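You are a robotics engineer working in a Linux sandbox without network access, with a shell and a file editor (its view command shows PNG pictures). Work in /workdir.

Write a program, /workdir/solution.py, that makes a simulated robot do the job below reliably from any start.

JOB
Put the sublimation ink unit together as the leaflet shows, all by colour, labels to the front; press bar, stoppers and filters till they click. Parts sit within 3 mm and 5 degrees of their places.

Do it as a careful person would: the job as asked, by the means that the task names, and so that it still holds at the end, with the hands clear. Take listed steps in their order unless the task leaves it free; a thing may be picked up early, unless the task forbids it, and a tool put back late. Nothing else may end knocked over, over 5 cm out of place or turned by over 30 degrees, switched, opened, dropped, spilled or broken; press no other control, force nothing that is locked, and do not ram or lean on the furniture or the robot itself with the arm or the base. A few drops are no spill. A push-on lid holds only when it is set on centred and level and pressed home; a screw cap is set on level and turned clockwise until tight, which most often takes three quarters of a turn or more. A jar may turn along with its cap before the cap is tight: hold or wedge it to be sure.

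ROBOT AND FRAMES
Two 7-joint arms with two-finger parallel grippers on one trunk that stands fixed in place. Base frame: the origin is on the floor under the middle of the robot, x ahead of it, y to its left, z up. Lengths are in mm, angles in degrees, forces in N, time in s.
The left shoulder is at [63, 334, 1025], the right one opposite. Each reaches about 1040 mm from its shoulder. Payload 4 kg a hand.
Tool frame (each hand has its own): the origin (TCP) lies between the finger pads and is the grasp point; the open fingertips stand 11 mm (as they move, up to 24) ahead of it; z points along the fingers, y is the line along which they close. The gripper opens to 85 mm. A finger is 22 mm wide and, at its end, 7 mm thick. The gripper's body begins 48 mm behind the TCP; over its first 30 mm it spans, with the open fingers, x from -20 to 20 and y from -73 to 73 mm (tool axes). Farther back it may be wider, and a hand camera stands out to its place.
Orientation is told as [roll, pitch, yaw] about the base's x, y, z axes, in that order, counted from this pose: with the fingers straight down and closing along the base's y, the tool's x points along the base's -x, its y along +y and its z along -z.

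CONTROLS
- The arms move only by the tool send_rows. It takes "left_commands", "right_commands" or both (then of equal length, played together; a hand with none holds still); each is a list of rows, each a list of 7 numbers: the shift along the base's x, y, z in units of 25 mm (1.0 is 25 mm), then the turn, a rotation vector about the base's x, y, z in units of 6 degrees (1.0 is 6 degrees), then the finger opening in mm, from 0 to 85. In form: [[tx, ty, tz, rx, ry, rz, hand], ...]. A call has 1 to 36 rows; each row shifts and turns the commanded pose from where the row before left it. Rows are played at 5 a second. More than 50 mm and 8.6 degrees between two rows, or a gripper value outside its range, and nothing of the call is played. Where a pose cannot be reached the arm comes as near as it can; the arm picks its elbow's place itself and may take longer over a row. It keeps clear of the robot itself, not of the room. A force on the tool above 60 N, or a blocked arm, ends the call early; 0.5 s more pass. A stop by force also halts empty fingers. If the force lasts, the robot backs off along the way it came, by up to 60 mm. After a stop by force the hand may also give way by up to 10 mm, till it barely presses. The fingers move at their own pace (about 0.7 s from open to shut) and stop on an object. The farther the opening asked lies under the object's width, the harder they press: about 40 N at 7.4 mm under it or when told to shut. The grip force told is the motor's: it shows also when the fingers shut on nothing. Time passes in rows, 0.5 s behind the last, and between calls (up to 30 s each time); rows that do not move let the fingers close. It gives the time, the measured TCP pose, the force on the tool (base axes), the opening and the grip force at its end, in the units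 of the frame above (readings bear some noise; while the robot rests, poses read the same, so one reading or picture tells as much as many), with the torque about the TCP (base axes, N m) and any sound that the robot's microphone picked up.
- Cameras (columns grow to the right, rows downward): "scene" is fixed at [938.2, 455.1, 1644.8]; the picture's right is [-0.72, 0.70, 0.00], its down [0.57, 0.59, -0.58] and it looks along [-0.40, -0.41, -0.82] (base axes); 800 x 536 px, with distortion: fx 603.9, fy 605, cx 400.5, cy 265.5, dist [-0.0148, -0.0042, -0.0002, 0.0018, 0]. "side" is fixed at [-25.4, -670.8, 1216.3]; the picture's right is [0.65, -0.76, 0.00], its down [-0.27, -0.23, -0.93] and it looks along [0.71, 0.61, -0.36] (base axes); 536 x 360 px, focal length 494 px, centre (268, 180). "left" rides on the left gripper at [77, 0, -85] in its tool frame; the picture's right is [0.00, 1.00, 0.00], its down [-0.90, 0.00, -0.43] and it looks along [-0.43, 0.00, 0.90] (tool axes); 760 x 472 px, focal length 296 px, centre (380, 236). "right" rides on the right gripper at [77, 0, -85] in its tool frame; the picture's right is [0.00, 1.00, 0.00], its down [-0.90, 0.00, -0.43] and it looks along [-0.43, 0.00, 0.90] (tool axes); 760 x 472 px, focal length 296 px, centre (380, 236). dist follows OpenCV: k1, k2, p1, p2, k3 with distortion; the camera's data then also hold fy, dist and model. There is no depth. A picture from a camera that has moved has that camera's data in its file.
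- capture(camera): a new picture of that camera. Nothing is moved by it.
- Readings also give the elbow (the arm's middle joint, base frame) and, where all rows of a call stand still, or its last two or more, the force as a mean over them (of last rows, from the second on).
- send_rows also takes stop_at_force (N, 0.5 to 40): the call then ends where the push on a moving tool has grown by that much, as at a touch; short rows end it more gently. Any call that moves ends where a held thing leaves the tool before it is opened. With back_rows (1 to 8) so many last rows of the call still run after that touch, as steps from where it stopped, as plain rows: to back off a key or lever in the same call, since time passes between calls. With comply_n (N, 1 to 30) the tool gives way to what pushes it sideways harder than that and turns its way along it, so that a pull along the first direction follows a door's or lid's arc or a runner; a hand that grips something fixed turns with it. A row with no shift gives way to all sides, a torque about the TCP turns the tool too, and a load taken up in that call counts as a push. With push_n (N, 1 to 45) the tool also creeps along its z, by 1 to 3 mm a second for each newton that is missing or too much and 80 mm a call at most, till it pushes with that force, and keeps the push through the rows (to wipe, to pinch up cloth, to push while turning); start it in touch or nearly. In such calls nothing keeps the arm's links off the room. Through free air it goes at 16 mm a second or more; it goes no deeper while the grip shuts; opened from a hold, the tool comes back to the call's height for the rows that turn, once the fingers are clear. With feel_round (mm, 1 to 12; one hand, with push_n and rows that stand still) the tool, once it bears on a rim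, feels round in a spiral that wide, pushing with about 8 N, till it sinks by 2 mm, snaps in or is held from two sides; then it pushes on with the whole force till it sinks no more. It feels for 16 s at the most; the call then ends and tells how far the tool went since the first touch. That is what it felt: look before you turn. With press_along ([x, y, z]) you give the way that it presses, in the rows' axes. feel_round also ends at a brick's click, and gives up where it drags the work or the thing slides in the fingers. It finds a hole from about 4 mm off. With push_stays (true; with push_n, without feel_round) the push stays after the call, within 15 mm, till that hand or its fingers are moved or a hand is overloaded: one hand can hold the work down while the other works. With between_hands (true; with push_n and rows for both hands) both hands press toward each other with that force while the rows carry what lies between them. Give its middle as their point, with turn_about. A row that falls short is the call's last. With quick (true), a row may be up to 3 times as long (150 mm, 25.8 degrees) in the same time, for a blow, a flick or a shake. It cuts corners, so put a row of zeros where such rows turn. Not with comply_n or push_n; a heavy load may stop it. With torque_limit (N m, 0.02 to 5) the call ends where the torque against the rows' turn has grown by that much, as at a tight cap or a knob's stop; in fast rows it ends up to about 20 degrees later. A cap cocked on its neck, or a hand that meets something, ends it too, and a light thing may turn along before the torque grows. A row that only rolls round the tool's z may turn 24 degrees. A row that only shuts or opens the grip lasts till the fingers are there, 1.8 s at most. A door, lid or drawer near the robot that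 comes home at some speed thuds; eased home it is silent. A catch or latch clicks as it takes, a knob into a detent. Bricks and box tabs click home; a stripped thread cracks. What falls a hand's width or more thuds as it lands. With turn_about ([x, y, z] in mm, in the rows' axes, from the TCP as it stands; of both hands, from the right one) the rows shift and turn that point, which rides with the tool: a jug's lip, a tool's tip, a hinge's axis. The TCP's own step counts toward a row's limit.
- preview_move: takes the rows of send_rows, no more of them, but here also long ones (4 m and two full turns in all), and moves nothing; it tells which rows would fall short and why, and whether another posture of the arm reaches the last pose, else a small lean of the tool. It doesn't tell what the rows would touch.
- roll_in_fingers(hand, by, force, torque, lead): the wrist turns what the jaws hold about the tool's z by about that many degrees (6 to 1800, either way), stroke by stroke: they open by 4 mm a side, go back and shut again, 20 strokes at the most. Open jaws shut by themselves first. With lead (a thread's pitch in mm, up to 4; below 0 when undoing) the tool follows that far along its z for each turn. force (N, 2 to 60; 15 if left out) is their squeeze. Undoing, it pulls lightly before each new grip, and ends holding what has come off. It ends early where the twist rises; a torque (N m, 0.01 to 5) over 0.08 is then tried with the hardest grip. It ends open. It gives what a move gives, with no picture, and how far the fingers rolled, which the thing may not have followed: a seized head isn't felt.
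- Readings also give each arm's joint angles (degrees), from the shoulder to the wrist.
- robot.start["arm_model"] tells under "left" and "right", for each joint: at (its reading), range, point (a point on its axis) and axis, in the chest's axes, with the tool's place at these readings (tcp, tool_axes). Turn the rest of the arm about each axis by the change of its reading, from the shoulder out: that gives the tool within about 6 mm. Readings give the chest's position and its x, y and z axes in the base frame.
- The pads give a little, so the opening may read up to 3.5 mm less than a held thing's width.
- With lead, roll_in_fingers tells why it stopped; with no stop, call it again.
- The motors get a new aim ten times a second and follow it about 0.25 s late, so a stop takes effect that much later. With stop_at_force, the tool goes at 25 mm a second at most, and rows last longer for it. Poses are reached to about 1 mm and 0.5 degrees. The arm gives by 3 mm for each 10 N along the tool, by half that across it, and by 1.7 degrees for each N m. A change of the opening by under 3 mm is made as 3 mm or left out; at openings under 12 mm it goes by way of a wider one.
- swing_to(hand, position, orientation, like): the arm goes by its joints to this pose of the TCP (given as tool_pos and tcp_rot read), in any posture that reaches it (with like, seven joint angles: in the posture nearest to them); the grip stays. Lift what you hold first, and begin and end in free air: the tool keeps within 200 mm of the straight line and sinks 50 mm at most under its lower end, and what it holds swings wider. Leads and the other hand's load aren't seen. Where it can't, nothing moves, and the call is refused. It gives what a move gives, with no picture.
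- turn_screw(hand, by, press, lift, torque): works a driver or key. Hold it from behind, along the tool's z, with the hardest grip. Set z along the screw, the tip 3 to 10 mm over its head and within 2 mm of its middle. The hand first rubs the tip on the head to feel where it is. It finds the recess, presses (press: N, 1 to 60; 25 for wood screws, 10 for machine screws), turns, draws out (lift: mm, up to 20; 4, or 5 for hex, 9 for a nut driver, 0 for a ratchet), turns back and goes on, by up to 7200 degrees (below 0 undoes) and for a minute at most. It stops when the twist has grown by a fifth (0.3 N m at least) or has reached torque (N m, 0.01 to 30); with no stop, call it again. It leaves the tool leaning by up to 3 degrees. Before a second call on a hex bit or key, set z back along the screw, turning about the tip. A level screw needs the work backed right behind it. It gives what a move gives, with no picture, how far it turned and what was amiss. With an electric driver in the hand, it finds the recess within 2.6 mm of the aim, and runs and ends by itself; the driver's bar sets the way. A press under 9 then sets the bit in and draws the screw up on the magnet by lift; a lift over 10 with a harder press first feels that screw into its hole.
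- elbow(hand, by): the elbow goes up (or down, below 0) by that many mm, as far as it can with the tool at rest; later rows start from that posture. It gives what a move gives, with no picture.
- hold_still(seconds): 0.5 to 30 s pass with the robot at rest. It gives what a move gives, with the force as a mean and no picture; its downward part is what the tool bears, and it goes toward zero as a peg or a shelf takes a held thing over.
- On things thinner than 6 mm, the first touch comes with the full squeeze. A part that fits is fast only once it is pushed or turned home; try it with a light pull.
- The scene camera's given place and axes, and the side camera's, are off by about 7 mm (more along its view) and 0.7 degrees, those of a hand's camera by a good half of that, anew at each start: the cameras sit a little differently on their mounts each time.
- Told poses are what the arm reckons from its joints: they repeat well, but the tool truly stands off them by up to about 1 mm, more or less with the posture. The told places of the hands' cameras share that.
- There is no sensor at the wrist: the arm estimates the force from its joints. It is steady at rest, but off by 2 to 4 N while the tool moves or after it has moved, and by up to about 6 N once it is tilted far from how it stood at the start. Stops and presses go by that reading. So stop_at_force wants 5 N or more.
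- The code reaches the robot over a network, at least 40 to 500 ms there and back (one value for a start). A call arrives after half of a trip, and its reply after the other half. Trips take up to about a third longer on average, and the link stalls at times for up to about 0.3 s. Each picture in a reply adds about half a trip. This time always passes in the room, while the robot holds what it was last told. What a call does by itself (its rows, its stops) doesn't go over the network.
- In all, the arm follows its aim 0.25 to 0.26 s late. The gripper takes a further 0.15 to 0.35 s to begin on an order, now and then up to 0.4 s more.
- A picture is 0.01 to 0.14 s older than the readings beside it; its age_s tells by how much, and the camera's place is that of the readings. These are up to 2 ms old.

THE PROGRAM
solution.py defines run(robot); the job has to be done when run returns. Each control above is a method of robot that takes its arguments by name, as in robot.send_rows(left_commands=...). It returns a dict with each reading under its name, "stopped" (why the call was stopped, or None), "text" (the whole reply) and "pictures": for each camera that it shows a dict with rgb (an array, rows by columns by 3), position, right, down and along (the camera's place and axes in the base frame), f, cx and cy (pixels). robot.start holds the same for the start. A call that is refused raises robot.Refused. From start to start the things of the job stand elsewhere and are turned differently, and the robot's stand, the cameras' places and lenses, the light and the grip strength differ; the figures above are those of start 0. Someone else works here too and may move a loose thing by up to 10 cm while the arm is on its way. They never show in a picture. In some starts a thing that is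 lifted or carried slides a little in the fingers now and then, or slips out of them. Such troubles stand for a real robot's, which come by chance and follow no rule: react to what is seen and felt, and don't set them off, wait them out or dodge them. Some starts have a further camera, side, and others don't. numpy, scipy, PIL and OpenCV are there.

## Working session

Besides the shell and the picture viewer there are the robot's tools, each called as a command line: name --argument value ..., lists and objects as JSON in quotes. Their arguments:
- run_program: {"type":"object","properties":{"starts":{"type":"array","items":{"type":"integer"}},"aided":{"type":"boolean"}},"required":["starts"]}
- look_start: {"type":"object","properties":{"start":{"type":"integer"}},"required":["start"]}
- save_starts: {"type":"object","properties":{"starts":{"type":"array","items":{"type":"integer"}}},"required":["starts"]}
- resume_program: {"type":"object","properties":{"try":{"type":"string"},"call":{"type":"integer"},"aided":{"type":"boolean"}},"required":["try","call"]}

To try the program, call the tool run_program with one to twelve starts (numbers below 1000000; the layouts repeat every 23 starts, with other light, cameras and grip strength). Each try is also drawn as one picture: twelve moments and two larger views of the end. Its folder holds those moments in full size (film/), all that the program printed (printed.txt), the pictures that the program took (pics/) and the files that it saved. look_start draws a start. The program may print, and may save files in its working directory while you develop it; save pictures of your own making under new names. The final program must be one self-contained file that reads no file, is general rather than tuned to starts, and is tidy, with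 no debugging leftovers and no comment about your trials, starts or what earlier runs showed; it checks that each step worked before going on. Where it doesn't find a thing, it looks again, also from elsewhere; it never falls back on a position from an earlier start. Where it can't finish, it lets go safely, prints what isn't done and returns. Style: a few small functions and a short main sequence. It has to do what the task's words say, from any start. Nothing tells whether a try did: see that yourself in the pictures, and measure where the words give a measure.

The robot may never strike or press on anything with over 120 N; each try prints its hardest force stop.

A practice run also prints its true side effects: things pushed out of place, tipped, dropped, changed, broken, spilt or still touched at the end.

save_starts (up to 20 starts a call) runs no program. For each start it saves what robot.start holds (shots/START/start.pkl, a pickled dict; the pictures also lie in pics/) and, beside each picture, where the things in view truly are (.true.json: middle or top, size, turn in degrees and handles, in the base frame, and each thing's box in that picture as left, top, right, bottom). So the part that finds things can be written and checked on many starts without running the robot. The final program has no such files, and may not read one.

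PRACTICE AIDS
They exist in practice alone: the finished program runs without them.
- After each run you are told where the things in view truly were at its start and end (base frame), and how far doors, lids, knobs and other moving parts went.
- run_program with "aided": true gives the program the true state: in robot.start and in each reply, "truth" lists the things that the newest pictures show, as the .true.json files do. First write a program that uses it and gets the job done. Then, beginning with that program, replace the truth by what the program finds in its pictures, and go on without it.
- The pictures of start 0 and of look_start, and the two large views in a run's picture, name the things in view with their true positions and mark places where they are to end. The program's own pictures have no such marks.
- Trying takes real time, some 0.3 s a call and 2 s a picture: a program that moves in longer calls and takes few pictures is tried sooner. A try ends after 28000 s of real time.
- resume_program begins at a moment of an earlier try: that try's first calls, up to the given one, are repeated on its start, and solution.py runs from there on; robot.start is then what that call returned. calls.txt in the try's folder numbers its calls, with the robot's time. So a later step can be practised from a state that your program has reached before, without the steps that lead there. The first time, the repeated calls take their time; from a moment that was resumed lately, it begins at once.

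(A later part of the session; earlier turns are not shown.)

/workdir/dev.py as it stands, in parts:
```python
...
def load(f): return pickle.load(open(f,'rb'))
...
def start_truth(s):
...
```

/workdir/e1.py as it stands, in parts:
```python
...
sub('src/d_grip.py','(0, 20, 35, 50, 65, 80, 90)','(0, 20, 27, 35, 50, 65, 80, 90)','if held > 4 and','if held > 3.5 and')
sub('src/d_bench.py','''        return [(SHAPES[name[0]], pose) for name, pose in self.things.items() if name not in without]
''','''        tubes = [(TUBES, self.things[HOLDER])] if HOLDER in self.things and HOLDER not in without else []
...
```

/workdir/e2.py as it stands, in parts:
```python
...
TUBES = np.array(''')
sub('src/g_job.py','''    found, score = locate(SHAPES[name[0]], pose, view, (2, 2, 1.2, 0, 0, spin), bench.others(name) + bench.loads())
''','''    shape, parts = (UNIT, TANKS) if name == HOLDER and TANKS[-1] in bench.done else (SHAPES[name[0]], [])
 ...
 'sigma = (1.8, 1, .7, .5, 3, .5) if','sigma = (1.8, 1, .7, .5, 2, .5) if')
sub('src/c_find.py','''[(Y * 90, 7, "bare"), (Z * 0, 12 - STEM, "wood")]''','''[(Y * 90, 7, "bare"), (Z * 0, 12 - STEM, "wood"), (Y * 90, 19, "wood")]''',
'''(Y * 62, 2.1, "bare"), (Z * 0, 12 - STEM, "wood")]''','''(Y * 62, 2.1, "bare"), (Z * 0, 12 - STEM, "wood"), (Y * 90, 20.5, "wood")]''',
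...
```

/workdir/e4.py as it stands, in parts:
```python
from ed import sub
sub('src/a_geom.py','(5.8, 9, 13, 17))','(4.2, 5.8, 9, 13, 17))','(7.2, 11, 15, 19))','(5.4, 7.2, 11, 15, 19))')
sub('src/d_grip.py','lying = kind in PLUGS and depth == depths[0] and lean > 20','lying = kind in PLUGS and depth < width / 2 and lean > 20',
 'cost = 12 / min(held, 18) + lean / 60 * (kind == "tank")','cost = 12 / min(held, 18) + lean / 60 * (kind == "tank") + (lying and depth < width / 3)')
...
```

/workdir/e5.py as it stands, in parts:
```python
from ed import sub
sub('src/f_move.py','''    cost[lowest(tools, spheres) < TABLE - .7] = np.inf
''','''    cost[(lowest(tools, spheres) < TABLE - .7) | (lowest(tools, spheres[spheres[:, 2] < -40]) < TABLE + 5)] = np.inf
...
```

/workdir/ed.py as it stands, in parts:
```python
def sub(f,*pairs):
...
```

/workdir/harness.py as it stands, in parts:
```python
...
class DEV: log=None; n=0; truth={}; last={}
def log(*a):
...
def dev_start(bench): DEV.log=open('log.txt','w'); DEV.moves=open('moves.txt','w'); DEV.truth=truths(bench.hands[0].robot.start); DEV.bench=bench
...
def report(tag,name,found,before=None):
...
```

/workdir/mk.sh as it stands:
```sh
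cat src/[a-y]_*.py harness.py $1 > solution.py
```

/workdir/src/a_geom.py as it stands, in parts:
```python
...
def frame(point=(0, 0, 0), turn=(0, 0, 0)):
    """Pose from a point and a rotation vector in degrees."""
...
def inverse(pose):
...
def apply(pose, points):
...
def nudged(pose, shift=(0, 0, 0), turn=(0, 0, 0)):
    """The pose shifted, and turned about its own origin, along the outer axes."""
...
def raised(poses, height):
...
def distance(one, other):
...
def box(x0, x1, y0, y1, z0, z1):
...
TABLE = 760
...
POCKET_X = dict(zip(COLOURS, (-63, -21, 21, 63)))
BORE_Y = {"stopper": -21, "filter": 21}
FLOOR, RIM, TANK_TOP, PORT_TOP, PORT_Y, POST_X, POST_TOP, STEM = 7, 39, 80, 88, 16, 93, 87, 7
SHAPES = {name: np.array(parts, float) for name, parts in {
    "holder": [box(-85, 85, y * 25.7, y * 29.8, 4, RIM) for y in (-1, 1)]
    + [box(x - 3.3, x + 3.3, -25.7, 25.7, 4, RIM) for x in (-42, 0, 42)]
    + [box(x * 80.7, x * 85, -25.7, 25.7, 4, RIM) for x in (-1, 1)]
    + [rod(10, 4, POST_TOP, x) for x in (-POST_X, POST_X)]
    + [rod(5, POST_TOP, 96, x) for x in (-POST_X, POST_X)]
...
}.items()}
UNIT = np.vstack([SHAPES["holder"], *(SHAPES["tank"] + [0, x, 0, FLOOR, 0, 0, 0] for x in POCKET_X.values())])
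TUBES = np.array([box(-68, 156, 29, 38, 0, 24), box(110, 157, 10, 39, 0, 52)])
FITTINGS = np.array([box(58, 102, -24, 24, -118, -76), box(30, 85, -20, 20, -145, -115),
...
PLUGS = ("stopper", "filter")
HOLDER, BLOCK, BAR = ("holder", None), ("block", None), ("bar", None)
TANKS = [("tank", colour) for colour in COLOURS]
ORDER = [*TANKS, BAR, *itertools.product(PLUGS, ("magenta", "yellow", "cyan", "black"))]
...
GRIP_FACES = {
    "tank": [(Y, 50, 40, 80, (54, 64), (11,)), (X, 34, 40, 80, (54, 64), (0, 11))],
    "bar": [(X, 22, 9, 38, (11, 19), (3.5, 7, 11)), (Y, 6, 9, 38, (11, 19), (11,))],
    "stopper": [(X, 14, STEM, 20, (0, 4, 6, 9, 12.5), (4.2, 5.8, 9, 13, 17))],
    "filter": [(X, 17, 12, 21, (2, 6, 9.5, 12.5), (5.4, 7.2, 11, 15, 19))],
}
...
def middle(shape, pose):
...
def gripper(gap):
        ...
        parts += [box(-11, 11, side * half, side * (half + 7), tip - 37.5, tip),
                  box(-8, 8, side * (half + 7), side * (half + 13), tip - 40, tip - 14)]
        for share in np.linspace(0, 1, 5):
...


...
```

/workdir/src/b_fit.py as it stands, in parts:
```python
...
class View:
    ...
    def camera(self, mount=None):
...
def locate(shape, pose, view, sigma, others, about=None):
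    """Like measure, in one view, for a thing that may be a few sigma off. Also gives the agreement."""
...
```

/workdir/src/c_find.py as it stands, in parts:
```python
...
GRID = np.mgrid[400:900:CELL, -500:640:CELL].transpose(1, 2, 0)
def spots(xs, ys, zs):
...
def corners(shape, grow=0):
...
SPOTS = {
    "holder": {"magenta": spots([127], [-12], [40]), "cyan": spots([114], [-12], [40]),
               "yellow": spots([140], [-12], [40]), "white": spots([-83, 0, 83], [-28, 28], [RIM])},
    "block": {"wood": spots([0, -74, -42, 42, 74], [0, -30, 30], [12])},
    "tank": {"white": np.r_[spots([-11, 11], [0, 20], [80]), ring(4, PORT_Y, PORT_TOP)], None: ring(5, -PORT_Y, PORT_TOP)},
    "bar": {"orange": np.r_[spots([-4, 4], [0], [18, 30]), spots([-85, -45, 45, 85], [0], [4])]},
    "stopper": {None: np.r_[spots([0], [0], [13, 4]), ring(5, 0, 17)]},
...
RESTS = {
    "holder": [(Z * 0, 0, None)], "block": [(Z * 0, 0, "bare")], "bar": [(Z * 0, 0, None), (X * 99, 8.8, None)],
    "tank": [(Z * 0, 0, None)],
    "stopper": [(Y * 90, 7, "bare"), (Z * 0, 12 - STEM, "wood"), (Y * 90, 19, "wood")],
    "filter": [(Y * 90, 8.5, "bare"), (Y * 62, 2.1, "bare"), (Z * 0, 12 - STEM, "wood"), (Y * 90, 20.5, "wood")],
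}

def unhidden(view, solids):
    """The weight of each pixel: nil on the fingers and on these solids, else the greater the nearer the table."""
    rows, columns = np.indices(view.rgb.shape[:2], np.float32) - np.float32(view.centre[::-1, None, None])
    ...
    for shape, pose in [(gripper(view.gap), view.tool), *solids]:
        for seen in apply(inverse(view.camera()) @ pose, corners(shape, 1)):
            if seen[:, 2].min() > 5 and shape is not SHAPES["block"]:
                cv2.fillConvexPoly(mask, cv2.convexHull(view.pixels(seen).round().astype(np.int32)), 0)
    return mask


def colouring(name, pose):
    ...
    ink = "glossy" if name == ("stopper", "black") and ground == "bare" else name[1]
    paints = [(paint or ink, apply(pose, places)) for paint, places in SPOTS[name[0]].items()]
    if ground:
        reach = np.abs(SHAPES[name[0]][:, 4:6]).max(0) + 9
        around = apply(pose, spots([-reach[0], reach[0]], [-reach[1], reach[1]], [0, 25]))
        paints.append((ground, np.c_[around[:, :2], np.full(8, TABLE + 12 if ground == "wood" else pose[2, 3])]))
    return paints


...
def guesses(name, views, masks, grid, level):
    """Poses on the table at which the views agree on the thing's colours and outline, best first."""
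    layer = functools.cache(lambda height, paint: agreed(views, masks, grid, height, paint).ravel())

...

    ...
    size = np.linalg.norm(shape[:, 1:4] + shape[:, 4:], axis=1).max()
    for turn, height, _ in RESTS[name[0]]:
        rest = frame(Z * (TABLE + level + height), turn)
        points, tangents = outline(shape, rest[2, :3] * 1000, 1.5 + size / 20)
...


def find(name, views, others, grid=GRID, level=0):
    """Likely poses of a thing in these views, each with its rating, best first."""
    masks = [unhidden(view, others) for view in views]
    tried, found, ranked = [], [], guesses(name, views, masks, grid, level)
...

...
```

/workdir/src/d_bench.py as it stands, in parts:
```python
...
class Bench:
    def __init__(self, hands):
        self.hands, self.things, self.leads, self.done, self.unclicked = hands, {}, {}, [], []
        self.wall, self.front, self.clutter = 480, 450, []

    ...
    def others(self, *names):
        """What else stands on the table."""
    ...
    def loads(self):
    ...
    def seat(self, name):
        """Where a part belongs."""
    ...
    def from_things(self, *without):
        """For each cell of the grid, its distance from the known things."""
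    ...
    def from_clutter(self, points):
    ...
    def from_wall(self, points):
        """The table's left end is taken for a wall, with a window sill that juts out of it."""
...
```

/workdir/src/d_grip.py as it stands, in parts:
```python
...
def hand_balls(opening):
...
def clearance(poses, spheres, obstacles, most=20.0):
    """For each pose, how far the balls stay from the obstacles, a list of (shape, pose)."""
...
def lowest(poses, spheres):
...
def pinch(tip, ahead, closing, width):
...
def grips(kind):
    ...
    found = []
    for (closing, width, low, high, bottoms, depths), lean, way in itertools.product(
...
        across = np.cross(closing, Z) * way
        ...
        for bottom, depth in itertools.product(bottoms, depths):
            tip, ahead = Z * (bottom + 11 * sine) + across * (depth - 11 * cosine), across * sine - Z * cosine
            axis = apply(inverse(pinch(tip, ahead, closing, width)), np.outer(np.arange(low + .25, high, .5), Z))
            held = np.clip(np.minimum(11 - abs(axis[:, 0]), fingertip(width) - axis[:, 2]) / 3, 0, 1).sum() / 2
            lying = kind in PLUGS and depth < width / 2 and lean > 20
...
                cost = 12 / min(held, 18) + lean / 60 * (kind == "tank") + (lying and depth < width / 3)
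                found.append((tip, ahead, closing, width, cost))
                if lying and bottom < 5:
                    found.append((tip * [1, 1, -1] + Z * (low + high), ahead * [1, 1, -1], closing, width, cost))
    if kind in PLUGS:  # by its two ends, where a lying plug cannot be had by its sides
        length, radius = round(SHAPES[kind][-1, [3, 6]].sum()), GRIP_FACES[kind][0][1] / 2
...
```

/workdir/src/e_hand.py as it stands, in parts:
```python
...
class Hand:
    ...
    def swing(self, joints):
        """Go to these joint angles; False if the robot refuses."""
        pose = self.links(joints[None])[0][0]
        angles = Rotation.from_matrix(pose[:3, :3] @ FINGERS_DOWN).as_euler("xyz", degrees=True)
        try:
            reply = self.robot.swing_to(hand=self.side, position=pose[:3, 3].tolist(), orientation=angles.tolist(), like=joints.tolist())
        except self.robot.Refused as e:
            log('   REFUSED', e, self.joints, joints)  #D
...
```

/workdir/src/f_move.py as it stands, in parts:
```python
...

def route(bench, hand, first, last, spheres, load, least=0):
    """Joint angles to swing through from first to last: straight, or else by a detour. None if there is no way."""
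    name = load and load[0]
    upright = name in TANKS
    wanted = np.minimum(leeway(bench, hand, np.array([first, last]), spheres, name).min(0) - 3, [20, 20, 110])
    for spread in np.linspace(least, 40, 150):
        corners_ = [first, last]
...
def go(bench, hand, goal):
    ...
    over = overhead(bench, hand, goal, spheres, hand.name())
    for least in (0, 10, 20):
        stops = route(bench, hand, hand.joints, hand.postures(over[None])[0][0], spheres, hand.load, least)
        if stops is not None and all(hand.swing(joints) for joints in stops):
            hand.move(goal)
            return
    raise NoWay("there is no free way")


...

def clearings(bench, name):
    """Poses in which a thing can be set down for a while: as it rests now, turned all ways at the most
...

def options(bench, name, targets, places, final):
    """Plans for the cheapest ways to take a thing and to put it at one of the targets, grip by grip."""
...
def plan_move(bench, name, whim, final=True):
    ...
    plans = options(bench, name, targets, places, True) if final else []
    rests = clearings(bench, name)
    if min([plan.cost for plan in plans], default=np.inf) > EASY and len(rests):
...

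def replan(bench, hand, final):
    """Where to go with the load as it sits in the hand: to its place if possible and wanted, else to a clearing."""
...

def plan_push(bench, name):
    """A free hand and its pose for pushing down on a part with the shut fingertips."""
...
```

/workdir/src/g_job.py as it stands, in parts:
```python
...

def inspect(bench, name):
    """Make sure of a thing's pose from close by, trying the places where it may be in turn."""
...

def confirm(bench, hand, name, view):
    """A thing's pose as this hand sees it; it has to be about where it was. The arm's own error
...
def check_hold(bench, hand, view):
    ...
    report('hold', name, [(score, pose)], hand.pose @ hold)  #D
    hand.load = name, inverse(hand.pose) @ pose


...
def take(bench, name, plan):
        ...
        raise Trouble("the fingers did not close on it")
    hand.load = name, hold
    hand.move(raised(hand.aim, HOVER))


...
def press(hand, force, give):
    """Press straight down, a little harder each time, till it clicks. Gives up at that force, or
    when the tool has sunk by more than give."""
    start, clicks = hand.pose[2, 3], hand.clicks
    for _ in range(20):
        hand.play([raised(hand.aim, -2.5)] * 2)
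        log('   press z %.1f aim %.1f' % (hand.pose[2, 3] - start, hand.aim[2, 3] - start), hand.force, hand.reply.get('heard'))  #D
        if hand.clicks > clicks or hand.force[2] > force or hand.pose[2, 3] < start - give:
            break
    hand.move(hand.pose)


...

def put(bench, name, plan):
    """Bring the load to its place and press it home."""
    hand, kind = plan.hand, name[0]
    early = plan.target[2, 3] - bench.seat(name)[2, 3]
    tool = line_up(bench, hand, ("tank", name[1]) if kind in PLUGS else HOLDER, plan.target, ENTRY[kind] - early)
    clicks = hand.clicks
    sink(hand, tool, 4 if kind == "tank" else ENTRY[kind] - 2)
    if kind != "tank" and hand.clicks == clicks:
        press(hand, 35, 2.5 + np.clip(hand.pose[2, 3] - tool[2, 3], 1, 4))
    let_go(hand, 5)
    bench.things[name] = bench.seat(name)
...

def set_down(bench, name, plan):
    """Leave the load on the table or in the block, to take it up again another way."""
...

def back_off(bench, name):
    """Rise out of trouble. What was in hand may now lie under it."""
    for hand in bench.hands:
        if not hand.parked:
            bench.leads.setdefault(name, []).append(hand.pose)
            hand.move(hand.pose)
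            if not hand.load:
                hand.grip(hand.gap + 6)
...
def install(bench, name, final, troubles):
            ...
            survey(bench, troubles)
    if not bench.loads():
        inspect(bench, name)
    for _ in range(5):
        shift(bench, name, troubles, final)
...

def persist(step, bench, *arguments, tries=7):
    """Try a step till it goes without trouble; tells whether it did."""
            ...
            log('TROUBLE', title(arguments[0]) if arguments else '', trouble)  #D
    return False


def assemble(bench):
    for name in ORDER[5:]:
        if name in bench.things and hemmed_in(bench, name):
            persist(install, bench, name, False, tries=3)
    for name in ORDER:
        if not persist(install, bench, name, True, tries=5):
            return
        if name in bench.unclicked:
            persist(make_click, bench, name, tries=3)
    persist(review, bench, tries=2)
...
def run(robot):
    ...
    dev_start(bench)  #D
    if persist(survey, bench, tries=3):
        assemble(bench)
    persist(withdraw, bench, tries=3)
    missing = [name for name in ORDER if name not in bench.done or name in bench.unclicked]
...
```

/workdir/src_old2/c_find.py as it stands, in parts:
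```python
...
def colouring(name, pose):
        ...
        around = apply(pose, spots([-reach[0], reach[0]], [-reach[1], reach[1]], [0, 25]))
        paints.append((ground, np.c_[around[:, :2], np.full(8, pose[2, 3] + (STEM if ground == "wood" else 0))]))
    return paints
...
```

View /workdir/v/a.png

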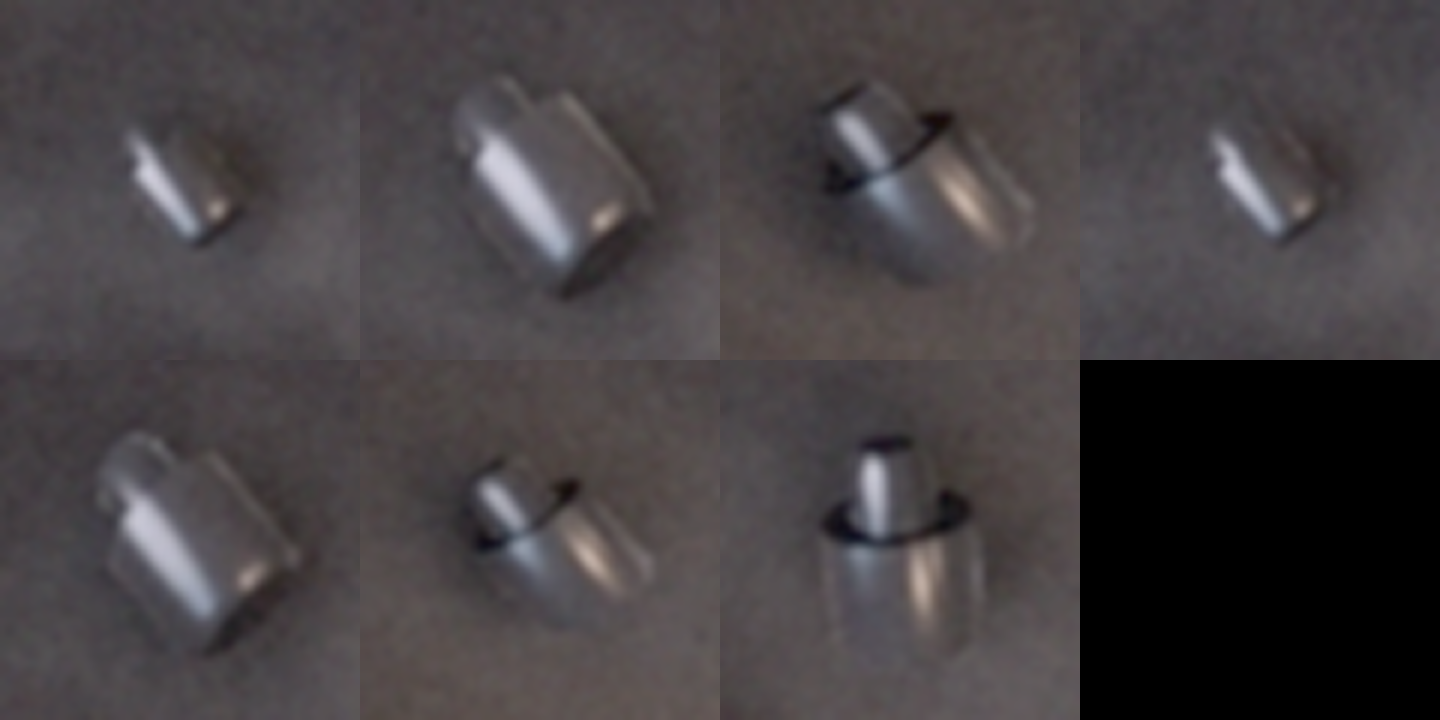

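```bash
cd /workdir; export OMP_NUM_THREADS=1 OPENBLAS_NUM_THREADS=1; cat > e6.py <<'EOF'
from ed import sub
sub('src/a_geom.py','tip - 40, tip - 14)]','tip - 40, tip - 7)]',
 'box(-68, 156, 29, 38, 0, 24), box(110, 157, 10, 39, 0, 52)','box(-68, 156, 29, 36, 0, 22), box(111, 156, 10, 35.5, 0, 54)',
 '''UNIT = np.vstack([SHAPES["holder"], *(SHAPES["tank"] + [0, x, 0, FLOOR, 0, 0, 0] for x in POCKET_X.values())])\n''','',
 '''TANKS = [''','''LEDGES = [(BLOCK, (0, 0, 12), 90), (HOLDER, (134, -3, 40.5), 40), (HOLDER, (0, 0, FLOOR + TANK_TOP), 100)]  # with their reach
TANKS = [''')
sub('src/c_find.py',''', (Y * 90, 19, "wood")]''',']',''', (Y * 90, 20.5, "wood")]''',']',
 '''np.full(8, TABLE + 12 if ground == "wood" else pose[2, 3])''','''np.full(8, pose[2, 3] + (STEM if ground == "wood" else 0))''',
 '''    "tank": [(Z * 0, 0, None)],
''','''    "tank": [(Z * 0, 0, None), (Y * 90, 17, None), (Y * -90, 17, None), (X * 90, 25, None), (X * -90, 25, None)],
''',
 '''    "bar": {"orange"''','''    "fallen tank": {"white": np.r_[spots([0], [-12, 12], [68]), spots([0], [PORT_Y], [84])],
                    None: np.r_[spots([0], [-15, 15], [50]), spots([-2, 0, 2], [-PORT_Y], [85])]},
    "bar": {"orange"''',
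 '''    paints = [(paint or ink, apply(pose, places)) for paint, places in SPOTS[name[0]].items()]
''','''    kind = "fallen tank" if name in TANKS and pose[2, 2] < .5 else name[0]
    paints = [(paint or ink, apply(pose, places)) for paint, places in SPOTS[kind].items()]
''',
 '''def unhidden(view, solids):
    """The weight of each pixel: nil on the fingers and on these solids, else the greater the nearer the table."""''',
 '''def unhidden(view, solids, level=0):
    """The weight of each pixel: nil on the fingers and on solids that rise over this level, else the greater the nearer the table."""''',
 '''        for seen in apply(inverse(view.camera()) @ pose, corners(shape, 1)):
            if seen[:, 2].min() > 5 and shape is not SHAPES["block"]:
''','''        for points in apply(pose, corners(shape, 1)):
            seen = apply(inverse(view.camera()), points)
            if seen[:, 2].min() > 5 and points[:, 2].max() > TABLE + level + 7 and shape is not SHAPES["block"]:
''',
 'masks = [unhidden(view, others) for view in views]','masks = [unhidden(view, others, level) for view in views]',
 '''    for turn, height, _ in RESTS[name[0]]:
        rest =''','''    for turn, height, _ in RESTS[name[0]][:1 if level else None]:
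        rest =''',
 'Poses on the table at which','Poses on the table, or on a level over it, at which')
sub('src/d_grip.py','''    for (closing, width, low, high, bottoms, depths), lean, way in itertools.product(
            GRIP_FACES[kind], (0, 20, 27, 35, 50, 65, 80, 90), (1,) if kind in PLUGS else (1, -1)):''',
'''    for (closing, width, low, high, bottoms, depths), lean, way in itertools.product(
            GRIP_FACES[kind], (0, 20, 27, 35, 50, 65, 80, 90, 100, 115, 135), (1,) if kind in PLUGS else (1, -1)):''',
'''            tip, ahead = Z * (bottom + 11 * sine) + across * (depth - 11 * cosine), across * sine - Z * cosine
            axis = apply(inverse(pinch(tip, ahead, closing, width)), np.outer(np.arange(low + .25, high, .5), Z))
''','''            tip, ahead = Z * (bottom + 11 * sine) + across * (depth - 11 * abs(cosine)), across * sine - Z * cosine
            tool = pinch(tip, ahead, closing, width)
            axis = apply(inverse(tool), np.outer(np.arange(low + .25, high, .5), Z))
''','''            if held > 3.5 and (lean or way > 0) and not (kind == "tank" and lean > 50) and (lying or bottom > 5):
                cost = 12 / min(held, 18) + lean / 60 * (kind == "tank") + (lying and depth < width / 3)
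                found.append((tip, ahead, closing, width, cost))
                if lying and bottom < 5:
                    found.append((tip * [1, 1, -1] + Z * (low + high), ahead * [1, 1, -1], closing, width, cost))
''','''            free = clearance(tool[None], hand_balls(width + 1), [(SHAPES[kind], frame())])[0] > 0
            if held > 3.5 and free and (lean or way > 0) and (bottom > 8 or lying and lean < 90):
                cost = 12 / min(held, 18) + (lean / 45) ** 2 * (kind == "tank") + (lying and depth < width / 3)
                found.append((tip, ahead, closing, width, cost))
''')
sub('src/e_hand.py','''        """Go to these joint angles; False if the robot refuses."""
        pose = self.links(joints[None])[0][0]
''','''        """Go to these joint angles, row by row if the robot refuses to swing there."""
        *track, pose = self.links(np.linspace(self.joints, joints, 7)[1:])[0]
''','''            reply = self.robot.swing_to(hand=self.side, position=pose[:3, 3].tolist(), orientation=angles.tolist(), like=joints.tolist())
''','''            self.done(self.robot.swing_to(hand=self.side, position=pose[:3, 3].tolist(), orientation=angles.tolist(), like=joints.tolist()), pose)
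''','''            return False
        self.done(reply, pose)
        return True
''','''            for stop in (*track, pose):
                self.move(stop)
''')
sub('src/f_move.py','''def route(bench, hand, first, last, spheres, load, least=0):''','''def route(bench, hand, first, last, spheres, load):''',
 '''    upright = name in TANKS
''','''    upright = name in TANKS and (hand.links(np.array([first, last]))[0] @ load[1])[:, 2, 2].min() > .95
''','np.linspace(least, 40, 150)','np.linspace(0, 40, 200)',
 '''    for least in (0, 10, 20):
        stops = route(bench, hand, hand.joints, hand.postures(over[None])[0][0], spheres, hand.load, least)
        if stops is not None and all(hand.swing(joints) for joints in stops):
            hand.move(goal)
            return
    raise NoWay("there is no free way")
''','''    stops = route(bench, hand, hand.joints, hand.postures(over[None])[0][0], spheres, hand.load)
    if stops is None:
        raise NoWay("there is no free way")
    for joints in stops:
        hand.swing(joints)
    hand.move(goal)
''')
s=open('src/f_move.py').read()
a=s.index('def clearings('); b=s.index('def options(')
s=s[:a]+'''def clearings(bench, name, rest):
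    """Poses in which a thing that rests like this can be set down for a while: turned all ways at the most open spots of the table."""
    poses, centred = [], nudged(rest, [*-middle(SHAPES[name[0]], rest)[:2], 0])
    cells = np.dstack([GRID, np.full(GRID.shape[:2], TABLE)])
    space = np.min([bench.from_things(name), bench.from_clutter(cells), bench.from_wall(cells) - 60, GRID[..., 0] - bench.front], 0)
    merit = np.minimum(space, 130 if name == BAR else 70) - np.linalg.norm(GRID - [580, 130], axis=2) / 12 - np.maximum(GRID[..., 0] - 660, 0)
    for _ in range(3):
        spot = GRID.reshape(-1, 2)[merit.argmax()]
        merit[np.linalg.norm(GRID - spot, axis=2) < 100] -= 100
        poses += [frame([*spot, 0], Z * yaw) @ centred for yaw in range(0, 360, 24)]
    return poses


def stopovers(bench, name):
    """Where a part can wait to be taken another way: on the table, or a plug upright in a free hole of the block."""
    kind, now = name[0], bench.things[name]
    turn, height, _ = RESTS[kind][0]
    poses = [] if kind in PLUGS and now[2, 2] > .9 else clearings(bench, name, frame(Z * (TABLE + height), turn))
    if kind not in PLUGS and now[2, 2] < .9:
        poses += clearings(bench, name, now)
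    if kind in PLUGS and BLOCK in bench.things:
        holes = [bench.things[BLOCK] @ frame([x, BORE_Y[kind], 12 - STEM + DROP]) for x in POCKET_X.values()]
        poses += [hole for hole in holes if all(distance(hole, pose) > 15 for pose in bench.things.values())]
    return np.array([alike(kind, pose) for pose in poses])


'''+s[b:]
s=s.replace('rests = clearings(bench, name)','rests = stopovers(bench, name)')
a=s.index('def replan('); b=s.index('def plan_push(')
s=s[:a]+'''def plan_drop(bench, hand):
    """Where on the table the load can be left as it sits in the hand."""
    name, hold = hand.load
    targets = np.array([pose for rest in clearings(bench, name, bench.things[name]) for pose in alike(name[0], rest)])
    costs = stances(bench, hand, name, raised(targets, 4), [(inverse(hold), round(hand.gap), 0)], 1)[0]
    if not np.isfinite(costs.min()):
        raise Trouble("there is no place to set it down")
    return targets[costs.argmin()]


'''+s[b:]
open('src/f_move.py','w').write(s)

s=open('src/g_job.py').read()
a=s.index('def inspect('); b=s.index('def confirm(')
s=s[:a]+'''def haunts(bench, name):
    """Where to look for a thing, as (pose at the level it would rest on, reach): where it was or seemed
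    to be, and for a plug that may have fallen, the tops of the block and the unit."""
    leads = [bench.things[name]] * (name in bench.things)
    leads += [lead for lead in bench.leads.pop(name, []) if all(distance(lead, other) > 60 for other in leads)]
    places = [(frame([*lead[:2, 3], TABLE]), 130 if name[0] in PLUGS else 230) for lead in leads[:3]]
    if name[0] in PLUGS and name in bench.handled:
        places += [(bench.things[base] @ frame(point), reach) for base, point, reach in LEDGES if base in bench.things]
    return places


def inspect(bench, name):
    """Make sure of a thing's pose from close by."""
    for place, reach in haunts(bench, name):
        views, level = look_at(bench, name, place), place[2, 3] - TABLE
        found = find(name, views, bench.others(name), around(name, place, reach), level) if views else []
        report('inspect', name, found)  #D
        if found and found[0][0] > (.3 if level else SURE[name[0]]):
            bench.place(name, found[0][1])
            return
    raise Trouble(f"the {title(name)} was not found")


def sighting(bench, name, pose, view):
    """The thing's pose as found in one view, or None if it is not about at this pose.
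    The holder is found together with the tanks that stand in it."""
    spin = 0 if name[0] in PLUGS and pose[2, 2] > .9 else 2
    tanks = [tank for tank in TANKS if name == HOLDER and tank in bench.done]
    shape = np.vstack([SHAPES[name[0]]] + [SHAPES["tank"] + [0, POCKET_X[colour], 0, FLOOR, 0, 0, 0] for _, colour in tanks])
    found, score = locate(shape, pose, view, (2, 2, 1.2, 0, 0, spin), bench.others(name, *tanks) + bench.loads())
    report('sighting', name, [(score, found)], pose)  #D
    return found if score > (.25 if name == ("stopper", "black") else .35) else None


'''+s[b:]
open('src/g_job.py','w').write(s)
sub('src/g_job.py','''    hand.load = name, inverse(hand.pose) @ pose
''','''    if score < (.25 if name[0] in PLUGS else .4):
        raise Trouble("it has shifted in the fingers")
    hand.load = name, inverse(hand.pose) @ pose
''','''    hand.load = name, hold
''','''    hand.load = name, hold
    bench.handled.append(name)
''','''    """Press straight down, a little harder each time, till it clicks. Gives up at that force, or
    when the tool has sunk by more than give."""
    start, clicks = hand.pose[2, 3], hand.clicks
''','''    """Press straight down, a little harder each time, till it clicks. Gives up at that force, or
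    when the tool has sunk by more than give. Returns the greatest force."""
    start, clicks, most = hand.pose[2, 3], hand.clicks, 0
''','''        if hand.clicks > clicks or hand.force[2] > force or hand.pose[2, 3] < start - give:
            break
    hand.move(hand.pose)
''','''        most = max(most, hand.force[2])
        if hand.clicks > clicks or most > force or hand.pose[2, 3] < start - give:
            break
    hand.move(hand.pose)
    return most
''','''def put(bench, name, plan):
    """Bring the load to its place and press it home."""
    hand, kind = plan.hand, name[0]
    early = plan.target[2, 3] - bench.seat(name)[2, 3]
    tool = line_up(bench, hand, ("tank", name[1]) if kind in PLUGS else HOLDER, plan.target, ENTRY[kind] - early)
''','''def put(bench, hand, target):
    """Bring the load to its place and press it home."""
    kind, colour = name = hand.name()
    early = target[2, 3] - bench.seat(name)[2, 3]
    tool = line_up(bench, hand, ("tank", colour) if kind in PLUGS else HOLDER, target, ENTRY[kind] - early)
''','''        press(hand, 35, 2.5 + np.clip(hand.pose[2, 3] - tool[2, 3], 1, 4))
''','''        if press(hand, 35, 2.5 + np.clip(hand.pose[2, 3] - tool[2, 3], 1, 4)) < 6 and hand.clicks == clicks:
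            raise Trouble("it met nothing")
''')
s=open('src/g_job.py').read()
a=s.index('def set_down('); b=s.index('def back_off(')
s=s[:a]+'''def stand_in_block(bench, hand, target):
    name, within = hand.name(), inverse(bench.things[BLOCK]) @ raised(target, -DROP)
    sink(hand, line_up(bench, hand, BLOCK, bench.things[BLOCK] @ within, STEM), DROP + 1)
    let_go(hand, 12)
    bench.things[name] = bench.things[BLOCK] @ within


def set_down(bench, hand, target):
    """Lower the load by feel till it rests on the table, and let go."""
    name, tool = hand.name(), target @ inverse(hand.load[1])
    tool = raised(tool, TABLE - lowest(tool[None], hand.bulk())[0])
    travel(bench, hand, raised(tool, 35))
    hand.move(raised(tool, -6), step=3, stop_at_force=6)
    let_go(hand, 12)
    bench.things[name] = target


def shift(bench, name, troubles, final):
    """One move of a part: to its place, or to a spot on the way there."""
    plan = plan_move(bench, name, troubles, final)
    log(title(name), 'plan', plan.hand.side, 'cost %.1f' % plan.cost, plan.width, plan.slack, 'lean %.0f tilt %.0f>%.0f' % tuple(np.degrees(np.arccos(-(p @ plan.grip)[2, 2])) for p in (np.eye(4), plan.pick, plan.target)), 'final' if plan.final else plan.target[:3, 3], 't %.0f' % max(h.reply['clock'] for h in bench.hands))  #D
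    take(bench, name, plan)
    if plan.final:
        put(bench, plan.hand, plan.target)
    elif name[0] in PLUGS and plan.target[2, 2] > .9:
        stand_in_block(bench, plan.hand, plan.target)
    else:
        set_down(bench, plan.hand, plan.target)


def empty_hands(bench):
    for hand in bench.hands:
        if hand.load:
            set_down(bench, hand, plan_drop(bench, hand))


'''+s[b:]
open('src/g_job.py','w').write(s)
sub('src/g_job.py','''    if not bench.loads():
        inspect(bench, name)
''','''    empty_hands(bench)
    inspect(bench, name)
''','''    for hand in bench.hands:
        if hand.load:
            set_down(bench, hand.name(), replan(bench, hand, False))
    for hand in bench.hands:
        park''','''    empty_hands(bench)
    for hand in bench.hands:
        park''','tries=7):','tries=3):','persist(install, bench, name, False, tries=3)','persist(install, bench, name, False)','True, tries=5)','True, tries=8)',
'make_click, bench, name, tries=3)','make_click, bench, name)','survey, bench, tries=3)','survey, bench)','withdraw, bench, tries=3)','withdraw, bench)')
sub('src/d_bench.py','''        self.hands, self.things, self.leads, self.done, self.unclicked = hands, {}, {}, [], []
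''','''        self.hands, self.things, self.leads = hands, {}, {}
        self.handled, self.done, self.unclicked = [], [], []
''')
EOF
python e6.py; python - <<'EOF'
from dev import *
for k in ('tank','bar','stopper','filter'):
    t=time.time(); g=grips(k); print(k,len(g),sorted(collections.Counter(round(np.degrees(np.arccos(-x[0][2,2]))) for x in g).items()),'%.1f'%(time.time()-t))
EOF
(timeout 570 python p1.py "range(0,12)" > v/p1a.txt 2>&1 &) ; timeout 570 python p1.py "range(12,23)" > v/p1b.txt 2>&1; cat v/p1a.txt v/p1b.txt
```

```text
tank 168 [(0, 8), (20, 16), (27, 16), (35, 16), (50, 16), (65, 16), (80, 16), (90, 16), (100, 16), (115, 16), (135, 16)] 0.1
bar 252 [(0, 16), (20, 32), (27, 32), (35, 24), (50, 24), (65, 28), (80, 32), (90, 24), (100, 24), (115, 12), (135, 4)] 0.1
stopper 208 [(0, 20), (20, 10), (27, 20), (35, 16), (50, 12), (65, 14), (80, 30), (90, 26), (100, 20), (115, 20), (135, 20)] 0.1
filter 210 [(0, 20), (20, 14), (27, 18), (35, 18), (50, 14), (65, 16), (80, 28), (90, 26), (100, 20), (115, 20), (135, 16)] 0.1
0 46s bs L9/10>10 L4/0>90|mf L14/10>10 L9/63>27|yf R14/25>65n L4/0>0|cf R10/10>90
1 42s early mf 23|mf R11/25>65 L4/20>20|yf R11/25>65 R4/20>20
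2 53s bs L9/10>10 L4/0>90|mf L15/10>10 L9/63>27|yf L16/10>10 R11/25>65 L4/0>0
3 25s mt L9/20>20 L4/50>50|yt L8/0>0 L3/50>50|bt L8/20>20 L4/50>50|ms R12/63>27 L5/27>27|ys L10/14>80
4 22s mt L12/27>27 L7/20>20|mf R16/10>10 L11/63>27 L5/27>27
5 36s ms R11/10>90n|mf R17/10>10 L12/25>65 L5/20>20|yf R11/25>65 L5/20>20
6 48s ys L13/0>40e R4/0>90|yf R16/10>10 L11/63>27 L4/0>0|cf L14/0>10e L4/63>27
7 49s bt L6/20>20 L2/0>0|mf L13/25>65 L4/0>0|yf L13/55>35 L5/0>0|bf R9/25>65n
8 60s early cs 19|bs L12/0>0 R4/0>90|yf R18/14>10 R11/63>27 L5/0>0|bf L10/25>25 R5/25>65
9 44s cs R8/10>10 R4/0>90|mf L10/63>27n|yf R11/63>27 L4/0>0|cf R11/10>90
10 38s mf R16/40>50n L4/0>0|cf R10/10>90|bf R13/27>27 R5/25>65
11 39s yf L19/27>25 R11/63>27 L5/20>20|bf R11/25>65
12 49s ms R9/10>10 R4/0>90|bs L9/55>35|mf R16/0>0 L11/63>27 R4/20>20|cf R9/25>65n
13 63s ms R11/14>10 R4/0>90|cs L14/10>30e R4/0>90|mf R19/14>10 L11/63>27 R4/20>20|yf R12/25>65 R4/20>20|cf L11/25>25 R5/25>65
14 34s cs R8/10>10 R4/0>90
15 34s mf L10/63>27|yf R11/63>27 L4/0>0
16 63s early yf 18|cs L12/0>10e R4/0>90|mf R17/10>10 R11/63>27 L5/20>20|yf L11/25>65 L5/20>20|cf R10/0>90|bf R11/14>80
17 34s mf L12/25>65 L4/20>20|cf L16/20>10e R5/25>65
18 51s early yf 25|ms R13/20>20e R4/0>90|yf R11/25>65 R4/20>20|bf L10/25>25 L5/25>65
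19 35s mt L6/20>20 L2/0>0|ms L10/55>35n|bs R11/45>45 L4/0>90
20 31s mt L10/0>0 L5/50>50|yf R11/63>27 L5/20>20|bf R11/10>10 L6/25>65
21 65s early bs 16|mf R18/14>10 R11/63>27 L5/20>20|yf R16/10>10 L11/63>27 R4/20>20|cf R13/10>10 L6/25>65
22 48s bs L14/10>40e R4/0>90|mf R11/25>65 L4/20>20|yf R19/14>10 R11/63>27 L5/20>20
```

```bash
cd /workdir; export OMP_NUM_THREADS=1 OPENBLAS_NUM_THREADS=1; cat > x_black.py <<'EOF'

def run(robot):
    bench = Bench([Hand(robot, side) for side in ("left", "right")])
    dev_start(bench)
    persist(survey, bench)
    n=('stopper','black')
    for k in range(2):
        p=DEV.truth[n]; views=look_at(bench,n,frame([*p[:2,3],TABLE])); log('LOOK',DEV.n-len(views),DEV.n)
        report('inspect',n,find(n,views,bench.others(n),around(n,p,130)))
EOF
sh mk.sh x_black.py; python -c "import solution"; python - <<'EOF'
from dev import *
print([(s,start_truth(s)[('stopper','black')][:2,3].round().tolist()) for s in range(23) if start_truth(s).get(('stopper','black'),np.eye(4))[2,2]<.9])
EOF
```

```text
[(0, [722.0, -18.0]), (1, [681.0, -144.0]), (2, [751.0, 49.0]), (3, [670.0, 120.0]), (4, [562.0, -167.0]), (5, [756.0, -133.0]), (6, [715.0, -67.0]), (8, [764.0, 169.0]), (9, [620.0, -75.0]), (11, [501.0, -103.0]), (12, [507.0, -80.0]), (15, [541.0, 170.0]), (17, [507.0, 10.0]), (18, [521.0, -10.0]), (19, [588.0, -173.0]), (21, [742.0, -21.0]), (22, [754.0, 125.0])]
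```

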